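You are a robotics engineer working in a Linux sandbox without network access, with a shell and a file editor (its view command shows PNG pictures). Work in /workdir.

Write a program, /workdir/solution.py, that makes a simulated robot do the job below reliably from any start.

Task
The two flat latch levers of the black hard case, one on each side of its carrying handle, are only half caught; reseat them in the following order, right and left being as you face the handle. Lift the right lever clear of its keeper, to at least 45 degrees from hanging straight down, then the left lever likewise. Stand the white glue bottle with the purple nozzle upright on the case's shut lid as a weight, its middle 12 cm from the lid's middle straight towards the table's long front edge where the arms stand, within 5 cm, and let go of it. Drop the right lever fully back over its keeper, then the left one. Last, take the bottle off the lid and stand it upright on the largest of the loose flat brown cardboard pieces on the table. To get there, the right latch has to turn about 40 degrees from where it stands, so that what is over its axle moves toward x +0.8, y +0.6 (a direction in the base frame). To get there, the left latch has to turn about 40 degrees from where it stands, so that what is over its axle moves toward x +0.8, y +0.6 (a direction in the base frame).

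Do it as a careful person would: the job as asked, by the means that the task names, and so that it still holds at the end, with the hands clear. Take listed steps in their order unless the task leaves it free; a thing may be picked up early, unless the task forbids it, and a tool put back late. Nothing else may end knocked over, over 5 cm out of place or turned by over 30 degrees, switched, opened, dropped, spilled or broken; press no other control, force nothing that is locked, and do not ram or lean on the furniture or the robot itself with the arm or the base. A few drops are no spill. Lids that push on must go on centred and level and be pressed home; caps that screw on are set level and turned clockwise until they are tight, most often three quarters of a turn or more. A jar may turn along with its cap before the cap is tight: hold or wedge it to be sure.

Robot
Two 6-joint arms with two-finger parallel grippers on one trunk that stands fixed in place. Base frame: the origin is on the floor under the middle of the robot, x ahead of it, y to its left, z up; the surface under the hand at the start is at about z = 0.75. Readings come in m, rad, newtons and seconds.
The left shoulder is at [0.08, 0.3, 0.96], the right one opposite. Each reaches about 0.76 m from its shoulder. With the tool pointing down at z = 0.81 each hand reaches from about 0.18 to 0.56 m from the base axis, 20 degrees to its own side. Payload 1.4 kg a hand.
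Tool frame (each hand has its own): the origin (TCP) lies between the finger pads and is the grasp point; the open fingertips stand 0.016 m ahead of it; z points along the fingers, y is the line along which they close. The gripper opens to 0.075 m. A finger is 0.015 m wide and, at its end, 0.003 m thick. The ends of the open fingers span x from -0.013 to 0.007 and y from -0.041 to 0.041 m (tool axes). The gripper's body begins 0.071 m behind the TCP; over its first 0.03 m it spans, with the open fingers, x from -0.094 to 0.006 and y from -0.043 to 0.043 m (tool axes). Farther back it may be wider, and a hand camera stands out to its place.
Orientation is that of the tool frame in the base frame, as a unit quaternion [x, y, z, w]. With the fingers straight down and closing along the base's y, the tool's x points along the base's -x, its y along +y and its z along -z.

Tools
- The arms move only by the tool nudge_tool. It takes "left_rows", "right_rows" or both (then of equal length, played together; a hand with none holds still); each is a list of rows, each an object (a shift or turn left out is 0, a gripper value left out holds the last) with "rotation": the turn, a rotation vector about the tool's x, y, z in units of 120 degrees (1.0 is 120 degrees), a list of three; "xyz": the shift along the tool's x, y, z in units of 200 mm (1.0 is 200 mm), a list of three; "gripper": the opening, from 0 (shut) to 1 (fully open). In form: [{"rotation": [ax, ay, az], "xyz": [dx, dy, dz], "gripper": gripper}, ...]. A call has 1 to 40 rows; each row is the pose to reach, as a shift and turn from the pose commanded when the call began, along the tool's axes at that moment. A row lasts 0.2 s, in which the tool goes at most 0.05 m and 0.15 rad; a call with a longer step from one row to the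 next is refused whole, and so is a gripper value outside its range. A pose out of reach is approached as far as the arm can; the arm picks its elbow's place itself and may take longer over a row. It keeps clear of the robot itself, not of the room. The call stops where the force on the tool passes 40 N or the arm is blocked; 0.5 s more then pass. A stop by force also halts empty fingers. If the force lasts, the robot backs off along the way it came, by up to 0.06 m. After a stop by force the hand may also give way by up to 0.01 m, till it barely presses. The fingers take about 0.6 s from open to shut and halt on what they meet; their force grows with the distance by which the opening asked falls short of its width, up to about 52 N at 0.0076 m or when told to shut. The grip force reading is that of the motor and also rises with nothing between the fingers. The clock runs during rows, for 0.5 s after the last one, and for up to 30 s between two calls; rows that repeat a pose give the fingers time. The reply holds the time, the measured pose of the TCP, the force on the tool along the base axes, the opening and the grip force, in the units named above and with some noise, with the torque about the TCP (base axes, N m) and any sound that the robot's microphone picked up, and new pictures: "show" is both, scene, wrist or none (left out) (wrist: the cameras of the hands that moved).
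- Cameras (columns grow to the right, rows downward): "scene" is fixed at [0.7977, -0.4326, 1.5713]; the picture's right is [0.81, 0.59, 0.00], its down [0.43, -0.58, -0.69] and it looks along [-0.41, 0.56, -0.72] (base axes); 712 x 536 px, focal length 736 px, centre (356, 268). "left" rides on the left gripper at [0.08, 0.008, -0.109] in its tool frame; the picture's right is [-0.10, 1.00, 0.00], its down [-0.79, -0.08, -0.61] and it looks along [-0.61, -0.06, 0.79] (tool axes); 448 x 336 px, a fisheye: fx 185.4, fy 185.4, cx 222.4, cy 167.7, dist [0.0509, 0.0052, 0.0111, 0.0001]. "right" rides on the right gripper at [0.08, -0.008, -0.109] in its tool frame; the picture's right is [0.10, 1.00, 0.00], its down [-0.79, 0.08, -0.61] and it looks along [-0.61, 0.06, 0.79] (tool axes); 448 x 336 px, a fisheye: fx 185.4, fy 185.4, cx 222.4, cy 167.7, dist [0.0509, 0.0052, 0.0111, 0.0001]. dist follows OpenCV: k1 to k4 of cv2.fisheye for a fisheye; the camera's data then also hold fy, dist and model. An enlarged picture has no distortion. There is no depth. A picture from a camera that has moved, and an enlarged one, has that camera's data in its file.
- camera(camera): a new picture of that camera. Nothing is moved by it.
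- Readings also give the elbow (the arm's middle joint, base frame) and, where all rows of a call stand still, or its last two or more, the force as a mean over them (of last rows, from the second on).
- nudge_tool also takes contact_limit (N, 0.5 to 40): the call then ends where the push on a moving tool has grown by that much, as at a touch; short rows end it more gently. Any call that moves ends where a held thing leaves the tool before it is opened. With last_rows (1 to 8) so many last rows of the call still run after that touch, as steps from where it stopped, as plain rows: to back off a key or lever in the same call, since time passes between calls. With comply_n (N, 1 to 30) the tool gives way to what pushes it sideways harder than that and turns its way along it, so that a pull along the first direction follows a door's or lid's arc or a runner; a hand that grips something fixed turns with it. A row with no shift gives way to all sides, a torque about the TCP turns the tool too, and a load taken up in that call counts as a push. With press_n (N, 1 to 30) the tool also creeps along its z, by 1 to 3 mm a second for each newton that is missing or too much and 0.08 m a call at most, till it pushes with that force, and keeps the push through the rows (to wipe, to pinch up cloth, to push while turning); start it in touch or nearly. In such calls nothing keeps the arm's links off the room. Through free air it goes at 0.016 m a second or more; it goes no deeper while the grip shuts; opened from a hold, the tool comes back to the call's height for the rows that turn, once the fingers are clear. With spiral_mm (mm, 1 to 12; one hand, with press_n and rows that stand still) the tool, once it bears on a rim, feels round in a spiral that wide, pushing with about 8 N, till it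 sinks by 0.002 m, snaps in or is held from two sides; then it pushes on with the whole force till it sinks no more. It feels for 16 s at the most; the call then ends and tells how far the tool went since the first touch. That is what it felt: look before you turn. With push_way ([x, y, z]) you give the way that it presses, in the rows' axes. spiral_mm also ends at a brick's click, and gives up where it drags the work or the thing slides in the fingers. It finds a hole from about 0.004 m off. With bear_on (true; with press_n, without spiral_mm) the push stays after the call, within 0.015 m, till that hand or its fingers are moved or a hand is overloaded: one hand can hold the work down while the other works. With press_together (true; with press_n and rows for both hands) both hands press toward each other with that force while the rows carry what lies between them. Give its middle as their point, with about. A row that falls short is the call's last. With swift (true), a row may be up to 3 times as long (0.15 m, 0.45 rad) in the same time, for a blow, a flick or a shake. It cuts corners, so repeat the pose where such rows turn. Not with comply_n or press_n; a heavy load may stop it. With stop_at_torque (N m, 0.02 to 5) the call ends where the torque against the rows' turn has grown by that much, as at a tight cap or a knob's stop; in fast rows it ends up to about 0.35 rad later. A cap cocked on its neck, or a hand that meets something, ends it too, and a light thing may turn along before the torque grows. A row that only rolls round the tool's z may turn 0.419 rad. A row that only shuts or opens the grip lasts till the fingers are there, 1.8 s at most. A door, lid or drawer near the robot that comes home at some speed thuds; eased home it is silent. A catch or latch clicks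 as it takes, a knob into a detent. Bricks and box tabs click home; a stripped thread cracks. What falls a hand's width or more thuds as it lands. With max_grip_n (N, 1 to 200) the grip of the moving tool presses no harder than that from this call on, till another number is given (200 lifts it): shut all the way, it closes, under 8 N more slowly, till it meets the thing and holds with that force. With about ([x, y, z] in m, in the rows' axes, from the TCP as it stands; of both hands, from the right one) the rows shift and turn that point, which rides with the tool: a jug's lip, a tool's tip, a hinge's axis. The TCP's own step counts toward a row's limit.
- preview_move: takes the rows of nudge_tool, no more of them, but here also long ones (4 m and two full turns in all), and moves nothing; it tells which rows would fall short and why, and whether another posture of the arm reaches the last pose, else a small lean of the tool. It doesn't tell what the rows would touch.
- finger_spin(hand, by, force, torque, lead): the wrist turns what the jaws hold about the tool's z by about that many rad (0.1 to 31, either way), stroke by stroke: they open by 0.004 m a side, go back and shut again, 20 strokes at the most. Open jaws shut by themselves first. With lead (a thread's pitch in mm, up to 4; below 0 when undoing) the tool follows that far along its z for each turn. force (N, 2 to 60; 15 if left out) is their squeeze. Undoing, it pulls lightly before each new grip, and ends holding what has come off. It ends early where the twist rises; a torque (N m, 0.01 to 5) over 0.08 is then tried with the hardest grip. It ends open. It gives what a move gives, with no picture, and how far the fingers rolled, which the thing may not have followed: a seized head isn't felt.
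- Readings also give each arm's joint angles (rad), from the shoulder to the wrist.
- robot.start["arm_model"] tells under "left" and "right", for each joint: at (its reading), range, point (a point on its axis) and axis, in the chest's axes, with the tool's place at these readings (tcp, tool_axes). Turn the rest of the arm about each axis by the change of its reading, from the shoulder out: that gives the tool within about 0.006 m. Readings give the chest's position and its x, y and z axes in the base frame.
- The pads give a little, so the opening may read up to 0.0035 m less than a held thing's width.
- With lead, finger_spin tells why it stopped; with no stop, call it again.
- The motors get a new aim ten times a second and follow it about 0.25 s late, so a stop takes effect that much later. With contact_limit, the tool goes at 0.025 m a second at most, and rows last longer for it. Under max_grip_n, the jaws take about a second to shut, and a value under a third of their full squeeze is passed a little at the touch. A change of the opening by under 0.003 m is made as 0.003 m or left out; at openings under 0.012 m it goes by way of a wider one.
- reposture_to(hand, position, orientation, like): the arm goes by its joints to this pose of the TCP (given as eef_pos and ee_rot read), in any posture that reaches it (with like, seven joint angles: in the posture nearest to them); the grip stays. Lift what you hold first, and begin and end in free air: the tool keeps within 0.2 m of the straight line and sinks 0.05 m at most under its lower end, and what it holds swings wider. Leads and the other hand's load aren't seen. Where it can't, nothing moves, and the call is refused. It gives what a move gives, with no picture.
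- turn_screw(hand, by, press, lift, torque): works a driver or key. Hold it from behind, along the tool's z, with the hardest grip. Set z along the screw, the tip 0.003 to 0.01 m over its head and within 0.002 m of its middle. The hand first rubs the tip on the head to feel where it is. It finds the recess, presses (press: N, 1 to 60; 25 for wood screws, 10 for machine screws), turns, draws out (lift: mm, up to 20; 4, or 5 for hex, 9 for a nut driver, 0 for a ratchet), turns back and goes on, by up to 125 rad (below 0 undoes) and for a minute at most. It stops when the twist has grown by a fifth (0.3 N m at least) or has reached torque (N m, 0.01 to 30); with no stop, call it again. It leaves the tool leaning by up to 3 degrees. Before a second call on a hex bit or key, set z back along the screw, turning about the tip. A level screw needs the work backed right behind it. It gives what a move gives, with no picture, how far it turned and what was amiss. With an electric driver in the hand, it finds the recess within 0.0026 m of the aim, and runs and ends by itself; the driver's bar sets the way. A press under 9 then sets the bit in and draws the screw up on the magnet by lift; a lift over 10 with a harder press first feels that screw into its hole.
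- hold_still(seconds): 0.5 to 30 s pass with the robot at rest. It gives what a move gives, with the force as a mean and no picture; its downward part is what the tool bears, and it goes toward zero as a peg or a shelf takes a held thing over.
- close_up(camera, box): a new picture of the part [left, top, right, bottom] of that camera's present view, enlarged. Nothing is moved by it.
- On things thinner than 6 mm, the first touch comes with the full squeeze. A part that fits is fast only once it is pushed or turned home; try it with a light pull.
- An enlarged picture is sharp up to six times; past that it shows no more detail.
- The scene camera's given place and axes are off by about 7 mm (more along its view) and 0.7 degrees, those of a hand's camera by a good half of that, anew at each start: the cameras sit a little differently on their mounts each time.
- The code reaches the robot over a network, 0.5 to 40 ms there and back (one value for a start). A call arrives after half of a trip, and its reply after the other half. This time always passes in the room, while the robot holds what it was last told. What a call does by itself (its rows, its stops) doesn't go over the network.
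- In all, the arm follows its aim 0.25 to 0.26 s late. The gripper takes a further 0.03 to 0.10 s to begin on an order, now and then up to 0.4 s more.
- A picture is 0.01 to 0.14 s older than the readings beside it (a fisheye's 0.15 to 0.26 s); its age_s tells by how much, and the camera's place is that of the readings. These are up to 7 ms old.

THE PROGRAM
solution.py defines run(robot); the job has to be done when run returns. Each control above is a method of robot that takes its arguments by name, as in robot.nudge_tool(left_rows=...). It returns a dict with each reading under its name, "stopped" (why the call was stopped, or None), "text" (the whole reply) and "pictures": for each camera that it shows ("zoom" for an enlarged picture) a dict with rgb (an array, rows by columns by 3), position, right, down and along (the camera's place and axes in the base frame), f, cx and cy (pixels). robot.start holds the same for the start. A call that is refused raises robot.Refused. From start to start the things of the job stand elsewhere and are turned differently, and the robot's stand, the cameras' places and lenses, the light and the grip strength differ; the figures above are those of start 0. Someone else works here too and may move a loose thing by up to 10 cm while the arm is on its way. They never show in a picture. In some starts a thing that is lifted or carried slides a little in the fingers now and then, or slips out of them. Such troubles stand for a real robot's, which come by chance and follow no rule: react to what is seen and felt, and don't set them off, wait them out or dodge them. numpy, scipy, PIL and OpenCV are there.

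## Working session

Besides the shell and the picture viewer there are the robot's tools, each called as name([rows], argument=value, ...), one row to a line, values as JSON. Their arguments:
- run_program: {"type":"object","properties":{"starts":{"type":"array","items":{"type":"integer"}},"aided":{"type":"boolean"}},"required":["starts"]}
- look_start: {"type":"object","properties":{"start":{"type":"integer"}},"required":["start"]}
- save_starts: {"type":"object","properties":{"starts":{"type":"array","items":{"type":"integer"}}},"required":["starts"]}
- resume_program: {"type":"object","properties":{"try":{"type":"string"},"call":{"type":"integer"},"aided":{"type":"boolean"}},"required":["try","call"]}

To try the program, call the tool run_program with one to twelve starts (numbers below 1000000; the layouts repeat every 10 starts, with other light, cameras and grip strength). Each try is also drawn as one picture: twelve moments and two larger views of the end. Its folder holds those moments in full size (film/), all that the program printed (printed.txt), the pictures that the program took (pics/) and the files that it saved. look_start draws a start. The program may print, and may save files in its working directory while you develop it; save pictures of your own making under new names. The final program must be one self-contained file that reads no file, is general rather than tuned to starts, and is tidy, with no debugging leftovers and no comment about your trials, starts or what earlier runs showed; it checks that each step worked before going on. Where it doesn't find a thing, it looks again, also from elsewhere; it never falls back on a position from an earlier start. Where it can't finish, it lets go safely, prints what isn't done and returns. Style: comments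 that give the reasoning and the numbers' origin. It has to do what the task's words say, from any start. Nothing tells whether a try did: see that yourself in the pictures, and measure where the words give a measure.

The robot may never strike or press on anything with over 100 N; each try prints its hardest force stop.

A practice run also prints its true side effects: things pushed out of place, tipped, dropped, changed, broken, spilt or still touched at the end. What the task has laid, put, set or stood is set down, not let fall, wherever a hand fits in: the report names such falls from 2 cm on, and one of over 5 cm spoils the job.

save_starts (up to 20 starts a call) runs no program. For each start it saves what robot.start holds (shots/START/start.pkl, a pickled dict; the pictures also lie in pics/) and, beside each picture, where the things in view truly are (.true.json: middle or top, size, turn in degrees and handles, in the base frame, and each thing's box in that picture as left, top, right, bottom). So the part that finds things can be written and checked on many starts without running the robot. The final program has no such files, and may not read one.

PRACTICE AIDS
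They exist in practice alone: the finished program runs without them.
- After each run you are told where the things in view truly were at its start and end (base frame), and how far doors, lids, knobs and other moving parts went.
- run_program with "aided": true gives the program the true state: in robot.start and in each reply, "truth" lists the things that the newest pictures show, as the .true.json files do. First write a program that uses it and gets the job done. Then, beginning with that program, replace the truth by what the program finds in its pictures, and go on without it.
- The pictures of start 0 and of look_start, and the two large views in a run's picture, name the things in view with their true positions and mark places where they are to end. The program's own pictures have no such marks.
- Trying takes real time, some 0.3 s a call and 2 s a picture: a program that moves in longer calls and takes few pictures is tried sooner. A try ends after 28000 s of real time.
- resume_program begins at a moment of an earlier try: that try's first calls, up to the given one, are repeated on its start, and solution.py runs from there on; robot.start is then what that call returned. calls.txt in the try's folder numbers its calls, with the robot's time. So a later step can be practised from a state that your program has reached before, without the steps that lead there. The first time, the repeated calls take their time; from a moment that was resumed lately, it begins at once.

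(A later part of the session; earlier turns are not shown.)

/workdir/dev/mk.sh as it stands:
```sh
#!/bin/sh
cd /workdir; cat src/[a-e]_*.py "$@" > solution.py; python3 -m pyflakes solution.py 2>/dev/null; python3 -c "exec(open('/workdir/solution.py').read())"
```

```bash
cd /workdir; cat src/d_arm.py
```

```text
# ---------------------------------------------------------------- the arms

OPEN = 0.075
# Boxes of the hand camera's picture: the widest one that enlarges well, which holds the fingers
# and what lies before them.
WIDE = [104, 30, 344, 270]
# A finger's outermost corner in the hand camera's view, in tool axes, and how far that lies
# outside the pad's face.
FINGERTIP = np.array([0.006, 0, 0.0155])
FINGERTIP_OUT = 0.0022
# How far each joint stops short of its aim for friction (rad), and its stiffness (N m / rad),
# from comparing readings with commands. The third entry is no joint.
FRICTION = np.array([3, 11, 0, 8, 6, 8, 5.5]) * 1e-3
STIFFNESS = np.array([80, 80, 80, 15, 15, 15])
# Balls (x, y, z, radius, in tool axes) round the gripper's body, the wrist and the camera on its
# stalk, and round one finger with y counted from its pad.
HAND_BALLS = np.array([
    (-0.02, 0, -0.088, 0.03), (-0.065, 0, -0.088, 0.03), (-0.0435, 0, -0.125, 0.035),
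    (-0.0435, 0, -0.165, 0.04), (-0.09, 0, -0.166, 0.045),
    (0.08, 0, -0.109, 0.018), (0.045, 0, -0.135, 0.012), (0.01, 0, -0.16, 0.012)])
FINGER_BALLS = np.array([(0, 0.002, 0.008, 0.01), (-0.015, 0.007, -0.025, 0.018),
                         (-0.028, 0.011, -0.06, 0.025)])
LINK_RADIUS = 0.042
# The beam that carries both arms, with the margin that the robot itself keeps from it.
BEAM = ((-0.15, -0.45, 0.6), (0.17, 0.45, 0.87))


class Joints:
    """An arm's kinematics, from the robot's own arm model."""
    MOVING = [0, 1, 3, 4, 5, 6]

    def __init__(self, start, side):
        model = start["arm_model"][side]
        chest = Pose(start["chest position"], np.array(start["chest axes"]).T)
        self.zero, self.range = np.array(model["at"]), np.array(model["range"])
        self.points, self.axes = chest.at(model["point"]), np.array(model["axis"]) @ chest.R.T
        self.tool = chest @ Pose(model["tcp"], squared_up(np.array(model["tool_axes"]).T))

    def forward(self, q):
        """The tool's pose, and a point and the direction of each joint's axis."""
        link = Pose(np.zeros(3), np.eye(3))
        points, axes = [], []
        for j in self.MOVING:
            points.append(link.at(self.points[j]))
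            axes.append(link.R @ unit(self.axes[j]))
            R = turn(axes[-1] * (q[j] - self.zero[j]))
            link = Pose(points[-1] - R @ points[-1], R) @ link
        return link @ self.tool, np.array(points), np.array(axes)

    def inverse(self, goal, seed=None):
        """Joint angles for a pose, and by how much they miss it (a radian counts as 0.2 m)."""
        if seed is None:
            seed = self.zero.copy()
            seed[0] = -np.radians(bearing(goal.p - self.points[0]))
            seed[4] = 0.2
        q = np.array(seed, float)
        for _ in range(40):
            tool, points, axes = self.forward(q)
            error = np.r_[goal.p - tool.p, 0.2 * turn_vector(goal.R @ tool.R.T)]
            if norm(error) < 1e-4:
                break
            J = np.vstack([np.cross(axes, tool.p - points).T, 0.2 * axes.T])
            step = J.T @ np.linalg.solve(J @ J.T + 2e-4 * np.eye(6), error)
            q[self.MOVING] += step * min(1, 0.4 / np.abs(step).max())
            q = np.clip(q, *self.range.T)
        return q, norm(error)

    def slack(self, q):
        """How far (rad) the joints are from their stops, and the elbow from being straight."""
        to_stops = np.minimum(q - self.range[:, 0], self.range[:, 1] - q)[self.MOVING]
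        return min(to_stops.min(), q[3] - 0.45)


class Arm:
    """One arm. Its poses are meant as the cameras see them: reading plus `shift` and `twist`."""

    def __init__(self, robot, side):
        self.robot, self.side, self.state = robot, side, robot.start
        self.joints = Joints(robot.start, side)
        self.shift, self.twist = np.zeros(3), np.eye(3)
        self.mount = np.zeros(3)  # how far the camera sits from its given place, in tool axes
        self.aim, self.aim_known = self.reading(), False
        x, y = (int(c) for c in View(robot.start["pictures"][side]).project(self.aim.at(FINGERTIP)))
        self.fingertip_box = [x - 80, y - 60, x + 80, y + 100]
        self.clicked = False
        self.load = None  # the bottle's pose in the tool frame while it is held
        # Raised and swung outward, the arm hides nothing from the scene camera.
        outward = 1 if side == "left" else -1
        self.rest = Pose([0.24, 0.5 * outward, 1.0], tool_axes(52 * outward, 70))

    # -- where it is

    def reading(self):
        quaternion = self.state[self.side + "_ee_rot"]
        return Pose(self.state[self.side + "_eef_pos"], Rotation.from_quat(quaternion).as_matrix())

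    def corrected(self, reading):
        return Pose(reading.p + self.shift, reading.R @ self.twist)

    def pose(self):
        return self.corrected(self.reading())

    def width(self):
        return self.state[self.side + "_width"]

    def angles(self):
        return self.joints.inverse(self.reading(), self.state[self.side + "_joint angles"])[0]

    def solve(self, goal, seed=None):
        return self.joints.inverse(Pose(goal.p - self.shift, goal.R @ self.twist.T), seed)

    def reaches(self, goal, seed=None):
        """Joint angles that reach a pose with 0.1 rad to spare, or None."""
        q, miss = self.solve(goal, seed)
        return q if miss < MM and self.joints.slack(q) > 0.1 else None

    def balls(self, q, width=OPEN):
        """Centres and radii of balls that hold the hand and both links at these angles."""
        tool, points, _ = self.joints.forward(q)
        finger = FINGER_BALLS + [0, width / 2, 0, 0]
        hand = np.vstack([HAND_BALLS, finger, finger * [1, -1, 1, 1]])
        t = np.linspace(0, 1, 6)[:, None]
        links = np.vstack([points[k] + (points[k + 1] - points[k]) * t for k in (1, 2)])
        return (np.vstack([self.corrected(tool).at(hand[:, :3]), links + self.shift]),
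                np.r_[hand[:, 3], np.full(len(links), LINK_RADIUS)])

    def room_to_beam(self, q):
        tool = self.joints.forward(q)[0]
        return room_to_box(tool.at(HAND_BALLS[:, :3]), HAND_BALLS[:, 3], BEAM)

    def raised(self, q, z, inward):
        """Joint angles with the hand lifted to the height z, tipped only as the wrist demands."""
        hand = self.corrected(self.joints.forward(q)[0])
        out = unit((hand.p - self.joints.points[0]) * [1, 1, 0])
        for nearer, tip in product((0, 0.05, 0.1), (0, 0.2, -0.2, 0.4, -0.4, 0.6)):
            goal = Pose(np.r_[hand.p[:2], z] - out * (inward + nearer),
                        turn(np.cross(UP, out) * tip) @ hand.R)
            lifted, miss = self.solve(goal, q)
            if miss < MM and self.joints.slack(lifted) > min(0.05, self.joints.slack(q) - 0.01):
                return lifted
        return q

    def correct(self, known, seen):
        """The hand's camera saw at `seen` what is known to be at `known`."""
        reading, true = self.reading(), known @ seen.inverse() @ self.pose()
        self.shift, self.twist = true.p - reading.p, reading.R.T @ true.R

    # -- moving

    def anchor(self, reading):
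        """Go to a pose in free air by an absolute order.

        Rows count from the pose last commanded, which no reading tells; after this it is known.
        """
        self.state = self.robot.reposture_to(
            hand=self.side, position=reading.p.tolist(),
            orientation=Rotation.from_matrix(reading.R).as_quat().tolist(),
            like=self.state[self.side + "_joint angles"])
        self.aim, self.aim_known = reading, True
        self._check_stop()

    def _check_stop(self):
        # Both a stop and a pose out of reach move the commanded pose to where the hand got.
        if self.state["stopped"] or self.fell_short():
            self.aim, self.aim_known = self.reading(), False
        if self.state["stopped"]:
            raise Setback(self.state["stopped"].split(";")[0])

    def fell_short(self):
        return "out of reach" in self.state["text"]

    def play(self, aims, width=None, **options):
        """Command these poses one after the other, within nudge_tool's limits for rows and calls."""
        poses = [self.aim]
        for aim in aims:
            poses += poses[-1].steps_to(aim, 0.045, 0.14)
        for first in range(1, len(poses), 40):
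            batch = poses[first:first + 40]
            rows = [{"xyz": (self.aim.local(pose.p) / 0.2).tolist(),
                     "rotation": (turn_vector(self.aim.R.T @ pose.R) / np.radians(120)).tolist()}
                    for pose in batch]
            if width is not None:
                rows[0]["gripper"] = min(width / OPEN, 1.0)
            self.state = self.robot.nudge_tool(**{self.side + "_rows": rows}, **options)
            self.aim = batch[-1]
            self.clicked |= any(line.startswith("heard") and "click" in line
                                for line in self.state["text"].splitlines())
            self._check_stop()

    def follow(self, path, push=None, trim=0, **options):
        """Go through these joint angles, pushing with `push` (N; one force, or one for each step).

        The joints are soft, so each is aimed past its goal by what friction and the push take.
        Without a push given, a held bottle's weight is borne.
        """
        if push is None:
            push = UP * BOTTLE_WEIGHT * (self.load is not None)
        last, lead, aims = self.angles(), np.zeros(7), []
        for q, force in zip(path, np.resize(push, (len(path), 3))):
            moving = np.abs(q - last) > 0.002
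            lead, last = np.where(moving, np.sign(q - last), lead), np.where(moving, q, last)
            tool, points, axes = self.joints.forward(q)
            aim = q + lead * FRICTION
            aim[Joints.MOVING] += np.cross(axes, tool.p - points) @ force / STIFFNESS
            aim = np.clip(aim, *self.joints.range.T)
            aims.append(self.joints.forward(aim)[0].moved(trim))
        self.play(aims, **options)

    def path(self, poses):
        """Joint angles for these poses, as far as the arm can follow them."""
        path = [self.angles()]
        for pose in poses:
            q, miss = self.solve(pose, path[-1])
            if miss > 0.005 or np.abs(q - path[-1]).max() > 0.6:
                break
            path.append(q)
        return path[1:] or path

    def line(self, goal, step=0.02, **options):
        self.follow(self.path(self.pose().steps_to(goal, step, 0.08)), **options)

    def settle(self, goal, tries=3, **options):
        """Go straight to a pose, and again until the hand is within 2 mm of it.

        What is left over is added to the aim only by small amounts, as it may be due to a touch.
        """
        trim = np.zeros(3)
        for _ in range(tries):
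            self.line(goal, trim=trim, **options)
            left = goal.p - self.pose().p
            if norm(left) < 0.002:
                break
            trim = trim + 0.7 * np.clip(left, -0.004, 0.004)

    def jaws(self, width, force=30):
        self.play([self.aim], width=width, max_grip_n=force)
        return self.width()

    # -- looking

    def look(self, box=None):
        if box is None:
            view = View(self.robot.camera(camera=self.side)["pictures"][self.side])
        else:
            view = View(self.robot.close_up(camera=self.side, box=box)["pictures"]["zoom"])
        tool = self.pose()
        view.pose = tool @ (self.reading().inverse() @ view.pose).moved(self.mount)
        half = self.width() / 2
        parts = [[(x, y, z) for x in (-0.094, 0.008) for y in (-0.052, 0.052) for z in (-0.069, -0.1)]]
        finger = [(0.006, 0, 0.016), (0.006, 0.003, 0.016), (-0.004, 0, 0.016), (-0.004, 0.003, 0.016),
                  (0.007, 0, -0.07), (0.007, 0.022, -0.07), (-0.06, 0, -0.07), (-0.06, 0.022, -0.07),
                  (0.007, 0.022, -0.052), (-0.055, 0, -0.05)]
        parts += [[(x, side * (half + y), z) for x, y, z in finger] for side in (1, -1)]
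        for part in map(np.array, parts):
            # Points between the corners too, as the fisheye bends straight edges.
            points = np.vstack([(part[:, None] * t + part * (1 - t)).reshape(-1, 3) for t in (0.25, 0.5)])
            view.hidden |= view.cover(tool.at(points)) > 0
        view.hidden = grown(view.hidden, 3)
        return view

    def find_mount(self):
        """Find the camera's true place on the hand from both fingertips, seen against the table."""
        offset = fingertip_offset(self.look(self.fingertip_box), self.pose(), self.width())
        if offset is not None:
            self.mount = self.mount + offset
        return offset is not None


def fingertip_offset(view, tool, width):
    """How far the camera must be moved (tool axes) to see both fingertips where they are, or None."""
    rgb = view.colours()
    half = width / 2 + FINGERTIP_OUT
    size = int(view.f * 0.1)  # 14 mm at the fingertips' distance
    tips = []
    for side in (-1, 1):
        px = view.project(tool.at(FINGERTIP + [0, side * half, 0]))
        left, top = (max(0, int(c) - size) for c in px)
        window = rgb[top:top + 3 * size, left:left + 2 * size]
        # The fingers come in from below, greyer and darker than the table beyond them.
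        table = np.log(window[..., 0] + 10) + 2 * warmth(window)
        finger = table < (np.median(table[:size // 2]) + np.percentile(table, 8)) / 2
        count, labels = cv2.connectedComponents(finger.astype(np.uint8))
        if not labels[-1].any():
            return None
        ys, xs = np.nonzero(labels == np.bincount(labels[-1], minlength=count)[1:].argmax() + 1)
        tips.append([left + xs[ys <= ys.min() + 2].mean(), top + ys.min() - 0.5])
    a, b = view.rays(tips) @ tool.R
    apart = np.array([0, 2 * half, 0])
    to_a, to_b = np.linalg.lstsq(np.column_stack([-a, b]), apart, rcond=None)[0]
    offset = FINGERTIP - (to_a * a + to_b * b) / 2 - tool.local(view.pose.p)
    # A mount is off by about 4 mm, and more along its view; both tips lie on the closing line.
    return offset if norm(offset) < 0.022 and norm(to_b * b - to_a * a - apart) < 0.002 else None
```

```bash
cd /workdir; sed -n 1,370p src/e_job.py
```

```text
# ---------------------------------------------------------------- the job

# The task has a lever's top move toward x +0.8, y +0.6 as it opens, which is into the case.
INTO_CASE = bearing([0.8, 0.6])
RAISED = 45  # the least angle that the task asks of a lifted lever
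# Points of the tool: where the pads pinch a lever, and the middle of the shut fingertips.
PAD = np.array([-0.002, 0, 0.012])
NOSE = np.array([-0.002, 0, 0.016])
# Where the pads stand to look at a lever, from the foot of its axle: safe when the case's place
# is still 3 cm off, and near enough to keep the camera's stalk short of the bottle.
FIRST_LOOK = np.array([-0.085, 0, 0.125])
LOOK = np.array([-0.07, 0, 0.12])
# The bottle is taken 78 mm up, a little over its centre of mass and 21 mm under its shoulders,
# and 4 mm past the TCP, where the pads are broader. The hand stands off from there to look.
GRIP_HEIGHT, GRIP_DEPTH, STAND_OFF = 0.078, 0.004, 0.095
# This dip keeps the camera 30 mm off the table and the gripper's body 25 mm off the nozzle.
GRIP_PITCH = 25
EMPTY = 0.004  # fingers shut further than this do not even hold the nozzle's tip
CRUISE = TABLE + 0.25  # an empty hand and its camera pass over all that stands on the table
ROOM = 0.03  # kept between an arm and anything it passes
# Further heights, and ways nearer the shoulder, that are tried in turn to keep that room.
DETOURS = [(0, 0), (0.02, 0), (0.05, 0), (0.09, 0), (0.09, 0.08), (0.14, 0.08), (0.2, 0.1)]
HOVER = 0.035  # the bottle arrives this high over its place
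# From these places (x, y, heading) a hand's camera sees behind the case and under the arms' stand.
LOOKOUTS = [("left", 0.36, 0.3, 0), ("right", 0.36, -0.15, 20), ("left", 0.36, 0.08, -15)]


def grip_on_bottle(heading, pitch):
    """The hand's pose in the bottle's frame."""
    return Pose(yawed(heading) @ [GRIP_DEPTH, 0, GRIP_HEIGHT], tool_axes(heading, pitch))


def grip_on_cap(bottle, dip, roll, lean):
    """The hand's pose on a lying bottle's cap, its fingers at the angle `dip` to the bottle.

    The pads, whose middle is 3 mm off the TCP, sit 2 mm over the cap's middle to miss the
    shoulders, and the fingertips stay 8 mm off the table.
    """
    axis = bottle.R[:, 2]
    R = turn(axis * np.radians(lean)) @ tool_axes(bearing(-axis), dip) @ yawed(roll)
    return Pose(bottle.at([0, 0, 0.144]) - R @ [-0.003, 0, 0.004], R)


class Job:
    def __init__(self, robot):
        self.robot = robot
        self.arms = {side: Arm(robot, side) for side in ("right", "left")}
        self.case = self.bottle = self.sheet = self.scene = None
        self.lifted = set()  # the levers that a hand has been felt to raise
        self.dropped = False  # whether the bottle fell since the levers were last seen
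        self.out_of_scene = set()  # things that only a hand's camera could find

    # -- the scene camera

    def scene_view(self, box=None):
        if box is None:
            view = View(self.robot.camera(camera="scene")["pictures"]["scene"])
        else:
            view = View(self.robot.close_up(camera="scene", box=box)["pictures"]["zoom"])
        covered = np.zeros((view.h, view.w), np.uint8)
        for arm in self.arms.values():
            for centre, radius in zip(*arm.balls(arm.angles(), arm.width())):
                if view.pose.local(centre)[2] > 0.1:
                    x, y = np.clip(view.project(centre), -1e4, 1e4)
                    size = (radius + 0.008) * view.pixels_per_metre(centre)
                    cv2.circle(covered, (int(x), int(y)), int(size), 1, -1)
        view.hidden = covered > 0
        return view

    def survey(self):
        """Look at everything again, since loose things may have been moved.

        What the robot itself hides stays where it was last seen; what is in view but not
        found counts as lost.
        """
        view = self.scene = self.scene_view()
        if self.case is None:
            self.case = find_case(view, INTO_CASE)
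        held = [arm.pose() @ arm.load for arm in self.arms.values() if arm.load]
        if self.case and not held:
            bottle = self.find_bottle(view, self.scene_view)
            self.note("bottle", bottle, view, CAP, 0.015)
        bottle = held[0] if held else self.bottle
        if bottle:
            view.hidden |= grown(view.cover(bottle.at(np.vstack(BOTTLE_PARTS))), 4)
        case = find_case(view, INTO_CASE)
        # The hands are corrected to the case as first seen, so small differences are left alone.
        if case and (self.case is None or norm(case.p - self.case.p) > 0.025):
            self.case = case
        self.note("sheet", find_sheet(view), view, 0 * UP, 0.05)

    def note(self, name, found, view, mark, radius):
        """Take what was found for a thing, unless nothing was and its `mark` cannot be seen."""
        known = getattr(self, name)
        if known and not found:
            ring = radius * np.array([yawed(a)[:, 0] for a in range(0, 360, 45)] + [0 * UP])
            hidden = sample(view.hidden.astype(np.float32), view.project(known.at(mark) + ring), 1)
            if hidden.mean() > 0.3 or name in self.out_of_scene:
                return
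        setattr(self, name, found)

    def surface_under(self, point):
        x, y, _ = self.case.local(point)
        if 0.007 < x < 0.336 and abs(y) < 0.177:
            return LID_TOP
        return SHEET_TOP if self.sheet and self.on_sheet(point, 0) else TABLE

    def set_on_surface(self, point):
        return np.r_[point[:2], self.surface_under(point)]

    def find_bottle(self, view, enlarge):
        """The bottle, standing or lying on the table or the lid, or None."""
        spots, known = purple_spots(view), self.bottle
        if known:
            near = 0.005 * view.pixels_per_metre(known.p)
            if upright(known) and any(norm(px - view.project(known.at(CAP))) < near for px in spots):
                return known
        best = (0, None)
        for standing, px in product((True, False), spots):
            guesses = [guess for level in (TABLE, LID_TOP)
                       for guess in resting_poses(view, px, level) if upright(guess) == standing
                       and abs(self.surface_under(guess.at([0, 0, 0.06])) - level) < 0.01]
            if guesses and best[0] < 0.78:
                box = view.box(guesses[0].at(CAP), 0.19)
                fit = BottleView(view.part(box, 460 / (box[2] - box[0]))).best_of(guesses)
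                best = max(best, fit, key=lambda fit: fit[0])
        if best[0] > 0.6:
            # The plain picture leaves its turn some 10 degrees open; a close-up tells it to 3.
            bottle = best[1]
            close = BottleView(enlarge(view.box(bottle.at([0, 0, 0.088]), 0.11)).halved())
            guesses = standing_under(bottle.at(CAP)) if upright(bottle) else [bottle]
            quality, bottle = close.best_of(guesses)
            if quality > 0.65:
                return self.on_its_foot(bottle, view) if upright(bottle) else bottle
        return None

    def on_its_foot(self, bottle, view):
        """The camera judges distance poorly, so the bottle is put on its surface along the ray."""
        foot = self.surface_under(bottle.p)
        cap = view.on_level(view.project(bottle.at(CAP)), foot + CAP[2])
        return Pose(cap - CAP, yawed(bearing(bottle.R[:, 0])))

    def need(self, name):
        """The case, bottle or sheet. If it is not known, it is sought again with the arms out of
        the scene camera's view, and then from elsewhere with the hands' cameras."""
        if getattr(self, name) is None and not any(arm.load for arm in self.arms.values()):
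            for arm in self.arms.values():
                self.park(arm)
            self.survey()
            for side, x, y, heading in LOOKOUTS:
                if getattr(self, name) is None:
                    self.look_out(self.arms[side], Pose([x, y, 1.06], tool_axes(heading, 68)), name)
        if getattr(self, name) is None:
            raise Setback(f"the {name} is not to be seen")
        return getattr(self, name)

    def look_out(self, arm, lookout, name):
        self.travel(arm, lookout)
        view = arm.look()
        finders = {"case": lambda: find_case(view, INTO_CASE), "sheet": lambda: find_sheet(view),
                   "bottle": lambda: self.find_bottle(view, arm.look)}
        setattr(self, name, finders[name]())
        self.out_of_scene.add(name)
        self.park(arm)

    # -- keeping clear

    def room_to_bottle(self, arm, q, bottle):
        centres, radii = arm.balls(q)
        apart = np.linalg.norm(centres[:, None] - bottle.at(BOTTLE_BALLS[:, :3]), axis=2)
        return (apart - radii[:, None] - BOTTLE_BALLS[:, 3]).min()

    def room_to_case(self, centres, radii):
        if self.case is None:
            return 1.0
        return min(room_to_box(self.case.local(centres), radii, box) for box in CASE_BOXES)

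    def room(self, arm, q, mind_bottle=True):
        """The least distance of the arm from the table, the case, the beam and the bottle."""
        centres, radii = arm.balls(q)
        rooms = [(centres[:, 2] - radii).min() - TABLE, self.room_to_case(centres, radii),
                 arm.room_to_beam(q)]
        if mind_bottle and arm.load:
            load = arm.corrected(arm.joints.forward(q)[0]) @ arm.load
            centres, radii = load.at(BOTTLE_BALLS[:, :3]), BOTTLE_BALLS[:, 3]
            rooms += [(centres[:, 2] - radii).min() - TABLE, self.room_to_case(centres, radii)]
        elif mind_bottle and self.bottle:
            rooms.append(self.room_to_bottle(arm, q, self.bottle))
        return min(rooms)

    def travel(self, arm, goal, stay_high=False):
        """Up, over and down to a pose, no higher than it takes to keep clear.

        The way is blended from joint angles, so it cannot run into a joint's stop. An empty hand
        crosses at cruising height; the bottle is kept as low as there is room for.
        """
        first, (last, miss) = arm.angles(), arm.solve(goal)
        if miss > 0.005:
            raise Setback(f"a place is out of the {arm.side} arm's reach")
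        if stay_high and goal.p[2] < CRUISE:
            last = arm.raised(last, CRUISE, 0)
            goal = arm.corrected(arm.joints.forward(last)[0])
        lowest = max(arm.pose().p[2], goal.p[2], 0 if arm.load else CRUISE)
        t = np.linspace(0, 1, 31)[1:, None]
        ways = []
        # `climb` is the share of the way that rising takes, and sinking likewise.
        for (rise, inward), climb in product(DETOURS, (0.8, 0.6, 0.45, 0.3) if arm.load else [0.3]):
            up, down = (arm.raised(q, lowest + rise, inward) for q in (first, last))
            wait = max(0.0, 0.35 - climb / 2)
            path = (first + (up - first) * ease(t / climb)
                    + (down - up) * ease((t - wait) / (1 - 2 * wait))
                    + (last - down) * ease((t - 1 + climb) / climb))
            rooms = [self.room(arm, q) for q in path]
            short = min(ROOM, rooms[0] - 0.003, rooms[-1] - 0.003) - min(rooms)
            ways.append((short, path))
            if short <= 0:
                break
        short, path = min(ways, key=lambda way: way[0])
        if short > 0.015:
            raise Setback(f"the {arm.side} arm has no clear way")
        # Even steps with a soft start and stop, of about 30 mm or 0.09 rad; less with a load.
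        path = np.vstack([first, path])
        places = np.array([arm.joints.forward(q)[0].p for q in path])
        steps = np.maximum(np.linalg.norm(np.diff(places, axis=0), axis=1) / 0.03,
                           np.abs(np.diff(path, axis=0)).max(1) / 0.09)
        run = np.r_[0, np.cumsum(steps + 1e-6)]
        marks = run[-1] * ease(np.linspace(0, 1, int(run[-1] * (1.6 if arm.load else 1.1)) + 3)[1:])
        arm.follow(np.column_stack([np.interp(marks, run, column) for column in path.T]))
        if norm(arm.pose().p - goal.p) > 0.035:
            raise Setback(f"the {arm.side} arm did not arrive")

    def park(self, arm):
        if norm(arm.reading().p - arm.rest.p) > 0.03:
            self.travel(arm, arm.corrected(arm.rest))
        if not arm.aim_known:
            arm.anchor(arm.rest)

    def other(self, arm):
        return self.arms["left" if arm.side == "right" else "right"]

    # -- the levers

    def lever_hand(self, arm, y):
        """For a place on the case's front, the function that puts a point of the tool there.

        The hand faces the front squarely and dips as far as its reach allows, up to 30 degrees,
        which lifts the wrist and the camera off the table.
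        """
        case = self.need("case")
        for pitch in range(30, 5, -3):
            R = case.R @ tool_axes(0, pitch)

            def hand(place, point=PAD, R=R):
                return Pose(case.at(np.asarray(place) + [0, y, 0]) - R @ point, R)

            if arm.reaches(hand([0.005, 0, 0.095])) is not None:
                return hand
        raise Setback(f"the case is out of the {arm.side} arm's reach")

    def lever_postures(self, arm):
        hand = self.lever_hand(arm, LEVER_Y[arm.side])
        places = (LOOK + [0, 0, 0.06], LOOK, (-0.04, 0, 0.095), (-0.02, 0, 0.095), (0, 0, 0.15))
        return [arm.solve(hand(place))[0] for place in places]

    def bottle_in_way(self, arm):
        return self.bottle and min(self.room_to_bottle(arm, q, self.bottle)
                                   for q in self.lever_postures(arm)) < 0.02

    def sight_case(self, arm, y, reach=0.018, twist=0.06):
        """Correct the hand by its view of the case's front; gives that view, aligned to the case."""
        front = CaseFront(arm.look(WIDE))
        fits = []
        for seed in range(4):
            fits.append(front.fit(self.case, y, reach * (1 + seed / 3), twist, seed))
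            if fits[-1][1] > 0.6:
                break
        seen, quality = max(fits, key=lambda fit: fit[1])
        if quality < 0.48:
            raise Setback(f"the {arm.side} hand does not make out the case's front")
        arm.correct(self.case, seen)
        return front.lever_angle(seen, y)

    def meet_case(self):
        """Make sure by a hand's camera which side has the handle, and learn the scene camera's error."""
        self.need("case")
        options = []
        for side, y in (("left", 0.1163), ("left", 0.05), ("right", -0.1163), ("left", 0.16)):
            arm = self.arms[side]
            hand = self.lever_hand(arm, y)
            room = self.room(arm, arm.solve(hand(FIRST_LOOK))[0])
            options.append((min(room, 0.05), -len(options), arm, y, hand))
        _, _, arm, y, hand = max(options)
        self.park(self.other(arm))
        self.travel(arm, hand(FIRST_LOOK))
        self.sight_case(arm, y, 0.022)
        self.other(arm).shift = arm.shift.copy()

    def face_lever(self, arm):
        """Bring the open hand before its lever; gives the placing function and the lever's angle."""
        y = LEVER_Y[arm.side]
        self.park(self.other(arm))
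        self.survey()
        for _ in range(3):
            self.need("bottle")
            if self.bottle_in_way(arm):
                self.put_aside(self.arms["left"])
                self.park(self.other(arm))
            hand = self.lever_hand(arm, y)
            case = self.case
            self.travel(arm, hand(LOOK), stay_high=True)
            self.survey()
            if self.case is case and self.bottle and not self.bottle_in_way(arm):
                arm.line(hand(LOOK))
                return hand, self.sight_case(arm, y)
        raise Setback(f"the way to the {arm.side} lever is not clear")

    def lift_lever(self, side):
        arm, y = self.arms[side], LEVER_Y[side]
        hand, angle = self.face_lever(arm)
        if side in self.lifted and angle >= RAISED + 3:
            return

        def grip(angle):
            # 8 mm from the lever's tip, in the middle of its thickness
            return on_lever(angle, 0.039, 0.0054)

        for attempt in range(3):
            # A front view tells small angles poorly. There the keeper holds the lever, and if
            # the pads find nothing, it must hang deeper.
            angle = angle if 30 < angle < RAISED + 5 else HALF_CAUGHT - 5 * attempt
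            # 50 mm leaves 11 mm on each side of the lever and passes outside the ribs beside it.
            arm.settle(hand(grip(angle) - [0.018, 0, 0]), width=0.05)
            self.sight_case(arm, y, 0.005, 0.02)
            arm.settle(hand(grip(angle)), tries=2, step=0.006)
            # A light pinch lets the lever turn between the pads.
            felt = None
            if abs(arm.jaws(0, 6) - LEVER_WIDTH) < 0.004:
                felt = self.raise_pinched(arm, angle, grip)
            arm.line(arm.pose())
            arm.jaws(0.045)
            arm.line(hand(LOOK))
            arm.jaws(OPEN)
            angle = self.sight_case(arm, y, 0.008, 0.03)
            if felt and felt >= RAISED + 3:
                self.lifted.add(side)
            if side in self.lifted and angle >= RAISED + 3:
                return
        raise Setback(f"the {side} lever did not come up")

    def raise_pinched(self, arm, angle, grip):
        """Take the pinched lever along its arc to about 60 degrees; gives the angle felt."""
        begin, C = arm.pose(), self.case.R
        axle = begin.p - C @ (grip(angle) - AXLE_HEIGHT * UP)
        for force in (2, 3, 4, 5, 6):
            angles = np.linspace(angle, min(angle + 22, 63), 5)[1:]
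            poses = [Pose(axle + C @ (grip(a) - AXLE_HEIGHT * UP), begin.R) for a in angles]
            arm.follow(arm.path(poses), [force * C @ unit(grip(a + 1) - grip(a - 1)) for a in angles])
            if abs(arm.width() - LEVER_WIDTH) > 0.004:
                return None
            x, _, z = C.T @ (arm.pose().p - axle)
            angle = bearing([-z, -x]) - bearing([0.039, 0.0054])
            if angle > 56:
                break
        return angle

    def shut_lever(self, side):
        arm, y = self.arms[side], LEVER_Y[side]
        self.survey()
        if not self.weighs_on_lid(self.need("bottle")):
            self.stand_on_lid()
```

```bash
cd /workdir; sed -n 370,740p src/e_job.py
```

```text
            self.stand_on_lid()
        hand, _ = self.face_lever(arm)
        C = self.case.R

        def nose(place):
            return hand(place, NOSE)

        arm.clicked = False
        arm.jaws(0, 20)
        # Over the raised lever, then down along the arc of its face, 36 mm from the axle.
        arm.line(nose([-0.06, 0, 0.15]))
        arm.settle(nose([-0.034, 0, 0.142]), tries=2)
        arm.follow(arm.path([nose(on_lever(a, 0.036, 0.009)) for a in np.linspace(75, 10, 12)]))
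        home = nose(on_lever(0, 0.036, 0.010))
        arm.line(home, push=C @ [2, 0, -1])
        # While the lid stands a hair open, the lever stops on its keeper at 7 degrees, and a
        # harder push on its face only slides the case. A press on its top end lowers the lid
        # and tips the lever home.
        for x in (-0.002, -0.005, 0.001, -0.008):
            if arm.clicked:
                break
            arm.follow(arm.path([nose([-0.028, 0, z]) for z in (0.1, 0.115, 0.13, 0.145, 0.152)]))
            arm.settle(nose([x, 0, 0.152]), tries=2, step=0.01)
            for force in (4, 6, 9):
                if not arm.clicked:
                    arm.line(nose([x, 0, 0.141]), push=-force * UP)
            arm.line(nose([x, 0, 0.156]))
            arm.follow(arm.path([nose([-0.028, 0, z]) for z in (0.152, 0.135, 0.115, 0.096)]))
            arm.line(home, step=0.008, push=C @ [3, 0, -1])
        arm.line(hand(LOOK))
        arm.jaws(OPEN)
        if self.sight_case(arm, y, 0.008, 0.03) > 24 or not arm.clicked:
            raise Setback(f"the {side} lever did not click home")
        self.lifted.discard(side)

    # -- the bottle

    def posture_cost(self, arm, poses):
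        """How awkward it is to take these poses in turn, or None if that cannot be done."""
        q, cost = None, 0
        for pose in poses:
            q = arm.reaches(pose, q)
            room = -1 if q is None else self.room(arm, q, mind_bottle=False)
            if room < 0.012:
                return None
            cost = max(cost, 0.5 * abs(q[5] - np.pi / 2) + 40 * max(0, ROOM - room)
                       + 2 * max(0, 0.35 - arm.joints.slack(q)))
        return cost

    def plan_grasp(self, arm, bottle):
        """The hand's best pose to take the bottle, or None.

        A standing bottle is taken across its narrow side; up to 30 degrees askew the oval still
        fits between the pads. A lying one is taken by its cap, at a dip that leaves the hand
        level or pointing down once the bottle is upright, best with the camera underneath.
        """
        if upright(bottle):
            options = [((askew / 25) ** 2 + 0.05 * less, 0,
                        bottle @ grip_on_bottle(end + askew, GRIP_PITCH - less))
                       for askew, end, less in product(range(-30, 31, 10), (0, 180), (0, 6))]
        else:
            # The fingertips have to come near the table, so the check of room stops short of it.
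            options = [(abs(dip - 68) / 40 + abs(lean) / 25 + (roll == 0), 0.017,
                        grip_on_cap(bottle, dip, roll, lean))
                       for dip, roll, lean in product((45, 60, 75, 88), (0, 180), (0, 12, -12))
                       if roll or dip < 80]
        best = (np.inf, None)
        for price, short, grasp in sorted(options, key=lambda option: option[0]):
            if price < best[0]:
                cost = self.posture_cost(arm, (grasp.ahead(-STAND_OFF), grasp.ahead(-short)))
                if cost is not None and price + cost < best[0]:
                    best = (price + cost, grasp)
        return best[1]

    def plan_put(self, arm, load, foot, taker=None):
        """The hand's pose that stands its load on `foot`, so that `taker` can grasp it, or None."""
        outward = unit(foot - arm.joints.points[0])
        options = []
        for yaw in range(0, 360, 10):
            hand = Pose(foot, yawed(yaw)) @ load.inverse()
            if hand.R[:, 2] @ outward > 0:
                cost = self.posture_cost(arm, (hand.moved(HOVER * UP), hand, hand.ahead(-STAND_OFF)))
                if cost is not None:
                    options.append((cost, hand))
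        for _, hand in sorted(options, key=lambda option: option[0]):
            if taker is None or self.plan_grasp(taker, hand @ load):
                return hand
        return None

    def approach_bottle(self, arm):
        """Bring the open hand round the bottle, looking at it twice on the way."""
        self.park(self.other(arm))
        for _ in range(4):
            bottle = self.need("bottle")
            grasp = self.plan_grasp(arm, bottle)
            if grasp is None:
                raise Setback(f"the {arm.side} hand has no grasp on the bottle")
            self.travel(arm, grasp.ahead(-STAND_OFF), stay_high=True)
            if self.bottle_stays(bottle):
                arm.line(grasp.ahead(-STAND_OFF))
                seen = self.sight_bottle(arm, bottle, 0.018)
                # The hand is off by less than 15 mm; more may mean that the bottle was moved.
                if norm(seen.p - bottle.p) < 0.015 or self.bottle_stays(bottle):
                    break
        else:
            raise Setback("the bottle does not stay in its place")
        arm.correct(bottle, seen)
        arm.line(grasp.ahead(-0.055), step=0.012)
        arm.correct(bottle, self.sight_bottle(arm, bottle, 0.006))
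        arm.settle(grasp, tries=2, step=0.012)
        self.bottle = bottle

    def bottle_stays(self, bottle):
        self.survey()
        return self.bottle and norm(self.bottle.at(CAP) - bottle.at(CAP)) < 0.012

    def sight_bottle(self, arm, bottle, reach):
        quality, seen = BottleView(arm.look()).near(bottle, reach)
        if quality < 0.6:
            raise Setback("the hand does not see the bottle where it was")
        # The bottle's turn about its own axis hardly shows, so it is not used.
        return Pose(seen.p, onto(bottle.R[:, 2], seen.R[:, 2]) @ bottle.R)

    def take_bottle(self, arm):
        self.approach_bottle(arm)
        # Askew on the body, the pads stop at up to 52 mm. The cap is 29 mm wide, and it takes a
        # hard grip to hold the bottle level by it.
        force, least, most = (30, 0.036, 0.056) if upright(self.bottle) else (50, 0.022, 0.034)
        if not least < arm.jaws(0, force) < most:
            raise Setback("the fingers did not close on the bottle")
        if upright(self.bottle) and arm.width() < 2 * BODY[1] + 0.003:  # the pads squared it up
            self.bottle = Pose(self.bottle.p, yawed(bearing(arm.pose().R[:, 2])))
        arm.load = arm.pose().inverse() @ self.bottle
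        arm.line(arm.pose().moved(0.03 * UP), step=0.008)
        self.check_load(arm)

    def check_load(self, arm):
        if arm.width() < EMPTY:
            raise Setback("the bottle slipped out of the fingers")

    def sight_load(self, arm):
        """Measure how the bottle sits in the hand, and give its pose.

        It may have slid, even to its neck or nozzle, or swung between the pads.
        """
        hand = arm.pose()
        held = hand @ arm.load
        if arm.width() < 0.035:
            caught = NECK if arm.width() > 0.02 else NOZZLE
            held = held.ahead(min(0, held.local(hand.p)[2] - caught))
        close = self.scene_view(self.scene.box(held.at([0, 0, 0.088]), 0.12))
        close.hidden[:] = False
        close, best = BottleView(close.halved()), (0.7, held)
        for swing in (0, 0.1, -0.1, 0.25, -0.25, 0.42, -0.42):
            if best[0] < 0.78:
                guess = displacement(np.r_[0, 0, 0, swing * hand.R[:, 1]], hand.p) @ held
                best = max(best, close.fit(guess, 0.01, 0.06, 0.03), key=lambda fit: fit[0])
        arm.load = hand.inverse() @ best[1]
        return best[1]

    def put_bottle(self, arm, target, taker=None):
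        """Stand the held bottle on the place that target() gives, asked anew on arrival."""
        for _ in range(4):
            foot = target()
            hand = self.plan_put(arm, arm.load, foot, taker)
            if hand is None:
                raise Setback(f"the {arm.side} hand cannot stand the bottle there")
            self.travel(arm, hand.moved(HOVER * UP))
            self.check_load(arm)
            self.survey()
            held = self.sight_load(arm)
            if upright(held, 10) and norm(target() - foot) < 0.015:
                break
        # The hand's own lean changes with the arm's posture, so the bottle is levelled by sight.
        hand = Pose(foot, onto(held.R[:, 2], UP) @ held.R) @ arm.load.inverse()
        arm.line(hand.moved(0.022 * UP), step=0.008)
        if not self.lower(arm, hand):
            raise Setback("the bottle does not come down on its place")
        self.let_go(arm)

    def lower(self, arm, hand):
        """Lower the bottle to about this pose of the hand, till the hand is felt to be held up."""
        arm.line(hand.moved(-0.002 * UP), step=0.005)
        for depth in (0.006, 0.014, 0.022, 0.03, 0.04):
            before = arm.pose().p[2]
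            arm.line(hand.moved(-depth * UP), step=0.004, push=0 * UP)
            if before - arm.pose().p[2] < 0.003:
                self.check_load(arm)
                return not arm.fell_short() and arm.pose().p[2] < hand.p[2] + 0.035
        return False

    def let_go(self, arm):
        arm.line(arm.pose(), push=0 * UP)
        stood = arm.pose() @ arm.load
        self.bottle = Pose(self.set_on_surface(stood.p), yawed(bearing(stood.R[:, 0])))
        arm.load = None
        arm.jaws(OPEN)
        arm.line(arm.pose().ahead(-STAND_OFF), step=0.012)

    def free_spots(self):
        """Bare places of the table where the bottle is out of the levers' way, nearest first."""
        view = self.scene
        rgb = view.colours()
        bare = (warmth(rgb) > 0.45) | (rgb[..., 0] > 245)
        bare |= grown(view.cover(self.bottle.at(np.vstack(BOTTLE_PARTS))), 4)
        postures = [(arm, q) for arm in self.arms.values() for q in self.lever_postures(arm)]
        disc = np.array([r * yawed(a)[:, 0] for a in range(0, 360, 20) for r in (0.015, 0.03, 0.045)])
        spots = [np.array([x, y, TABLE]) for x in np.arange(0.33, 0.6, 0.025)
                 for y in np.arange(-0.3, 0.4, 0.025)]
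        for spot in sorted(spots, key=lambda spot: norm(spot - self.bottle.p)):
            if (sample(bare.astype(np.float32), view.project(spot + disc)).mean() > 0.95
                    and not (self.sheet and self.on_sheet(spot, -0.045))
                    and self.room_to_case(spot[None], 0) > 0.12
                    and all(self.room_to_bottle(arm, q, Pose(spot, yawed(yaw))) > 0.045
                            for arm, q in postures for yaw in (0, 90))):
                yield spot

    def put_aside(self, taker):
        """Stand the bottle, also a fallen one, where it is in no way and `taker` can grasp it."""
        bottle = self.need("bottle")
        for arm in (taker, self.other(taker)):
            grasp = self.plan_grasp(arm, bottle)
            for spot in self.free_spots() if grasp else []:
                if self.plan_put(arm, grasp.inverse() @ bottle, spot, taker):
                    self.take_bottle(arm)
                    self.put_bottle(arm, lambda: spot, taker)
                    return self.step_back(arm)
        raise Setback("neither hand can move the bottle from where it is")

    def step_back(self, arm):
        """Take the arm out of the view and find the bottle afresh."""
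        self.park(arm)
        stood, self.bottle = self.bottle, None
        seen = self.need("bottle")
        # Seen face on, its turn hardly shows, so the hand's word is taken for that.
        if upright(seen) and norm(seen.p - stood.p) < 0.03:
            self.bottle = Pose(seen.p, stood.R)
        return self.bottle

    def stand_bottle(self, target, stands_well):
        """Stand the bottle on target(); if no one hand reaches both, by way of a free place."""
        for _ in range(5):
            self.survey()
            bottle, able = self.need("bottle"), self.able_arms(target())
            if not able:
                raise Setback("neither hand reaches the bottle's place")
            arm = next((arm for arm in able if upright(bottle) and self.plan_grasp(arm, bottle)), None)
            if arm is None:
                self.put_aside(able[0])
                continue
            self.take_bottle(arm)
            self.put_bottle(arm, target)
            if stands_well(self.step_back(arm)):
                return
        raise Setback("the bottle does not stand where it should")

    def lid_spot(self):
        # The arms stand at the table's front edge and face it, so that way is the base's -x.
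        return np.r_[self.need("case").at(LID_MIDDLE)[:2] - [0.12, 0], LID_TOP]

    def weighs_on_lid(self, bottle):
        """The task allows 5 cm, of which 15 mm are kept for the camera's error."""
        return upright(bottle) and norm(bottle.p - self.lid_spot()) < 0.035

    def on_sheet(self, point, margin):
        return (np.abs(self.sheet.local(point)[:2]) < SHEET - margin).all()

    def stand_on_lid(self):
        if self.dropped:  # it may have struck a raised lever
            for side in ("right", "left"):
                if side in self.lifted:
                    self.lift_lever(side)
            self.dropped = False
        self.stand_bottle(self.lid_spot, self.weighs_on_lid)

    def able_arms(self, foot):
        """The arms that can stand the bottle on a place, held the usual way."""
        usual = grip_on_bottle(0, GRIP_PITCH).inverse()
        return [arm for arm in (self.arms["left"], self.arms["right"])
                if self.plan_put(arm, usual, foot)]

    def sheet_spot(self):
        """The sheet's middle, or a place beside it that still leaves the whole foot on the sheet."""
        sheet = self.need("sheet")
        spots = [sheet.at([x, y, 0]) for x, y in product((0, 0.03, -0.03), (0, 0.012, -0.012))]
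        return next((spot for spot in spots if self.able_arms(spot)), sheet.p)

    def stand_on_sheet(self):
        def stands_well(bottle):
            self.need("sheet")
            return upright(bottle) and bottle.p[2] <= SHEET_TOP and self.on_sheet(bottle.p, 0.03)

        self.stand_bottle(self.sheet_spot, stands_well)

    # -- the whole

    def get_ready(self):
        """Calibrate the hands' cameras, take the arms out of the scene camera's view and look."""
        for arm in self.arms.values():
            found = arm.find_mount()
            arm.anchor(arm.rest)
            if not (found or arm.find_mount()):
                print(f"The {arm.side} camera's place could not be checked; the given one is used.")
        self.survey()

    def withdraw(self):
        """After a setback: stand a held bottle back, draw both hands away and look afresh."""
        for arm in self.arms.values():
            if arm.load and arm.jaws(0, 30) > EMPTY:
                self.sight_load(arm)
                origin = self.set_on_surface(self.bottle.p)
                self.put_bottle(arm, lambda: origin)
            elif norm(arm.reading().p - arm.rest.p) > 0.03:
                if arm.load:
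                    arm.load, self.bottle, self.dropped = None, None, True
                # Shut fingers may be beside a lever or the bottle, so they leave before they open.
                arm.line(arm.pose().ahead(-0.05) if arm.width() < EMPTY else arm.pose())
                arm.jaws(min(arm.width() + 0.02, OPEN))
                arm.line(arm.pose().ahead(-0.04))
                arm.jaws(OPEN)
                self.survey()
            self.park(arm)
        self.out_of_scene.clear()
        self.survey()

    def give_up(self):
        """End with empty hands; if the bottle cannot go back, it is set down where it is."""
        for _ in range(2):
            try:
                return self.withdraw()
            except (Setback, self.robot.Refused):
                for arm in self.arms.values():
                    if arm.load:
                        foot = (arm.pose() @ arm.load).p
                        with suppress(Setback, self.robot.Refused):
                            self.lower(arm, arm.pose().moved(self.set_on_surface(foot) - foot))
                            self.let_go(arm)

    def do(self):
        steps = [
            ("get the arms ready", self.get_ready),
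            ("find the case's front", self.meet_case),
            ("lift the right lever", lambda: self.lift_lever("right")),
            ("lift the left lever", lambda: self.lift_lever("left")),
            ("stand the bottle on the lid", self.stand_on_lid),
            ("drop the right lever", lambda: self.shut_lever("right")),
            ("drop the left lever", lambda: self.shut_lever("left")),
            ("stand the bottle on the cardboard", self.stand_on_sheet)]
        for number, (name, step) in enumerate(steps):
            for attempt in range(7):
                try:
                    if attempt:
                        self.withdraw()
                    step()
                    break
                except (Setback, self.robot.Refused) as why:
                    print(f"Setback in '{name}': {why}")
            else:
                self.give_up()
                print("Not done: " + "; ".join(name for name, _ in steps[number:]))
                return
        print("The job is done.")


def run(robot):
    Job(robot).do()
```

```bash
cd /workdir; dev/mk.sh dev/hook.py; cat dev/sm.py; cat dev/tr.sh; cat dev/t32.py; cat dev/lg.py; ls runs | tail -20
```

```text
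import sys,re,glob,ast
import numpy as np
for d in sorted(glob.glob('/workdir/runs/%s_*'%sys.argv[1]),key=lambda d:int(d.split('start')[-1])):
    try: T=open(d+'/trace.txt').read().splitlines()
    except Exception: print(d,'no trace'); continue
    fr=[float(m.group(1)) for l in T if (m:=re.search(r'\] front ([\d.]+)',l))]
    bo=[]
    for i,l in enumerate(T):
        if 'bias' in l and (m:=re.search(r'\] bottle ([\d.]+)',T[i-1])): bo.append(m.group(1)[1:])
    hv=[m.group(1) for i,l in enumerate(T[:-1]) if (m:=re.search(r'\] bottle ([\d.]+)',l)) and 'bias' not in T[i+1] and 'best_of' not in T[i+1]]
    tru=[]; marks=[]
    for l in T:
        if 'TRUTH' in l:
            x=l.split('TRUTH')[1]; m=re.match(r' (\[.*?\]) (\[.*?\]|None) (\S+) (\S+) (\[.*?\]|None) (\[.*?\]|None)',x)
            tru.append([ast.literal_eval(g) for g in m.groups()])
        if l.startswith('>> shut_lever right') and tru and not marks: marks=tru[-1]
    steps=''.join({'lift_lever':'L','shut_lever':'S','take_bottle':'t','put_bottle':'p','put_aside':'C','withdraw':'W','stand_up':'U','relay':'C'}.get(l.split()[1],'')+(l.split()[2][0] if l.split()[1] in('take_bottle',) else '') for l in T if l.startswith('>>'))
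    lev=[l.split()[-1] for l in T if l.startswith('   lever')]
    print(d.split('/')[-1],steps,'front min %.2f'%min(fr or [0]),'bottle',','.join(bo),'hover',','.join(hv),'lev',','.join(lev))
    if marks and marks[1] and marks[5]:
        print('    up',marks[0][:2],'lid miss %.0f mm'%(1e3*np.hypot(marks[1][0]-marks[5][0]+.12,marks[1][1]-marks[5][1])),'max tilt',max(t[3] or 0 for t in tru),'end',tru[-1][0],'sheet miss %.0f mm'%(1e3*np.hypot(*(np.array(tru[-1][1][:2])-tru[-1][4][:2]))),'sheets',len({tuple(t[4] or ()) for t in tru}))
    for l in T:
        if l.startswith('!!') and 'is done' not in l: print('   ',l[:170])
#!/bin/sh
# tr.sh run from-pattern [count]
sed -n "/$2/,\$p" /workdir/runs/$1/trace.txt | head -${3:-70} | sed 's/nose \[[^]]*\] //; s/  */ /g; s/\[ /[/g' | cut -c1-150
from lg import *
from sc import st,tr
class Rb: pass
rb=Rb(); rb.start=st(2); J=Job(rb); J.case=Pose([.617,.061,.75],yawed(34)); L=load('022_start2'); J.scene=[r['v'] for r in L if r['side']=='scene' and r['v'].f<900][4]
J.sheet=find_sheet(J.scene); flat=np.array([[0,0,1],[1,0,0],[0,1,0]],float); R=yawed(99)@flat
J.bottle=b=Pose(np.array([.412,.061,.771])-R[:,2]*.0875,R); S=list(J.free_spots()); print(len(S))
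for x in np.arange(.33,.6,.025): print('%.3f'%x,''.join('o' if any(norm(s[:2]-[x,y])<.001 for s in S) else '.' for y in np.arange(-.3,.4,.025)))
for s,a in J.arms.items():
    g=J.plan_grasp(a,b); print(s,g and [(d,r,l) for d,r,l in product((45,60,75,88),(0,180),(0,12,-12)) if norm(grip_on_cap(b,d,r,l).R-g.R)<1e-6])
for d,r in product((45,60,75,88),(180,0)):
    load=grip_on_cap(b,d,r,0).inverse()@b; t=time.time()
    print(d,r,[(s,sum(bool(J.plan_put(a,load,p)) for p in S[::3]),sum(bool(J.plan_put(a,load,p,J.arms['left'])) for p in S[::3])) for s,a in J.arms.items()],'%.0fs'%(time.time()-t))
import sys,pickle,json,time,glob; sys.path.insert(0,'/workdir/dev')
src=''.join(open(f).read() for f in sorted(glob.glob('/workdir/src/[abcde]_*.py'))); exec(src)
from PIL import Image
np.set_printoptions(precision=1,suppress=True,linewidth=200)
def mosaic(ims,cols,name='a'):
    ims=list(ims); h=max(i.shape[0] for i in ims); w=max(i.shape[1] for i in ims)
    ims=[np.pad(i,((0,h-i.shape[0]),(0,w-i.shape[1]),(0,0))) for i in ims]
    while len(ims)%cols: ims.append(ims[0]*0)
    Image.fromarray(np.vstack([np.hstack(ims[i:i+cols]) for i in range(0,len(ims),cols)])).save(f'/workdir/view/{name}.png')
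def label(im,t):
    im=np.ascontiguousarray(im); cv2.putText(im,t,(3,14),0,.5,(255,0,0),1); return im
def load(run):
    L=pickle.load(open(f'/workdir/runs/{run}/log.pkl','rb'))
    for r in L:
        v=View.__new__(View); v.rgb=r['rgb']; v.h,v.w=v.rgb.shape[:2]; v.pose=Pose(r['p'],r['R']); v.f=r['f']; v.centre=r['centre']; v.dist=r['dist']
        v.hidden=np.unpackbits(r['hidden'])[:v.h*v.w].reshape(v.h,v.w)>0; r['v']=v
    return L
def gam(v,g=.7): return np.ascontiguousarray((255*(v.rgb/255.)**g).astype(np.uint8))
def draw_bottle(im,v,P,col):
    for part in BOTTLE_PARTS:
        cv2.polylines(im,[cv2.convexHull((v.project(P.at(part))*16).astype(np.int32))],True,col,1,cv2.LINE_AA,4)
def draw_front(im,v,P,col):
    for a,b in np.array(mirrored(FRONT_OUTLINE+FRONT_DETAIL))*MM:
        px=v.project(P.at(np.linspace(a,b,6))); cv2.polylines(im,[(px*16).astype(np.int32)],False,col,1,cv2.LINE_AA,4)
if __name__=='__main__':
    L=load(sys.argv[1]); ims=[]
    for i in eval(sys.argv[2]):
        r=L[i]; v=r['v']; im=gam(v)
        if r.get('bottles'):
            draw_bottle(im,v,Pose(*r['bottles'][0][0]),(0,80,255)); b=max(r['bottles'],key=lambda b:b[2]); draw_bottle(im,v,Pose(*b[1]),(0,255,0))
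        if r.get('fronts'):
            b=max(r['fronts'],key=lambda b:b[2]); draw_front(im,v,Pose(*b[1]),(0,255,0))
        if r['side']!='scene': im=im[::-1,::-1]
        ims.append(label(im,'%d %s t%.1f'%(i,r['side'],r['time'])))
    mosaic(ims,int(sys.argv[3]) if len(sys.argv)>3 else 3)
017_start0
017_start1
017_start2
017_start4
017_start5
017_start8
018_start0
019_start0
019_start5
019_start6
019_start7
019_start9
020_start2
020_start9
021_start2
021_start6
021_start7
022_start2
022_start6
022_start9
```

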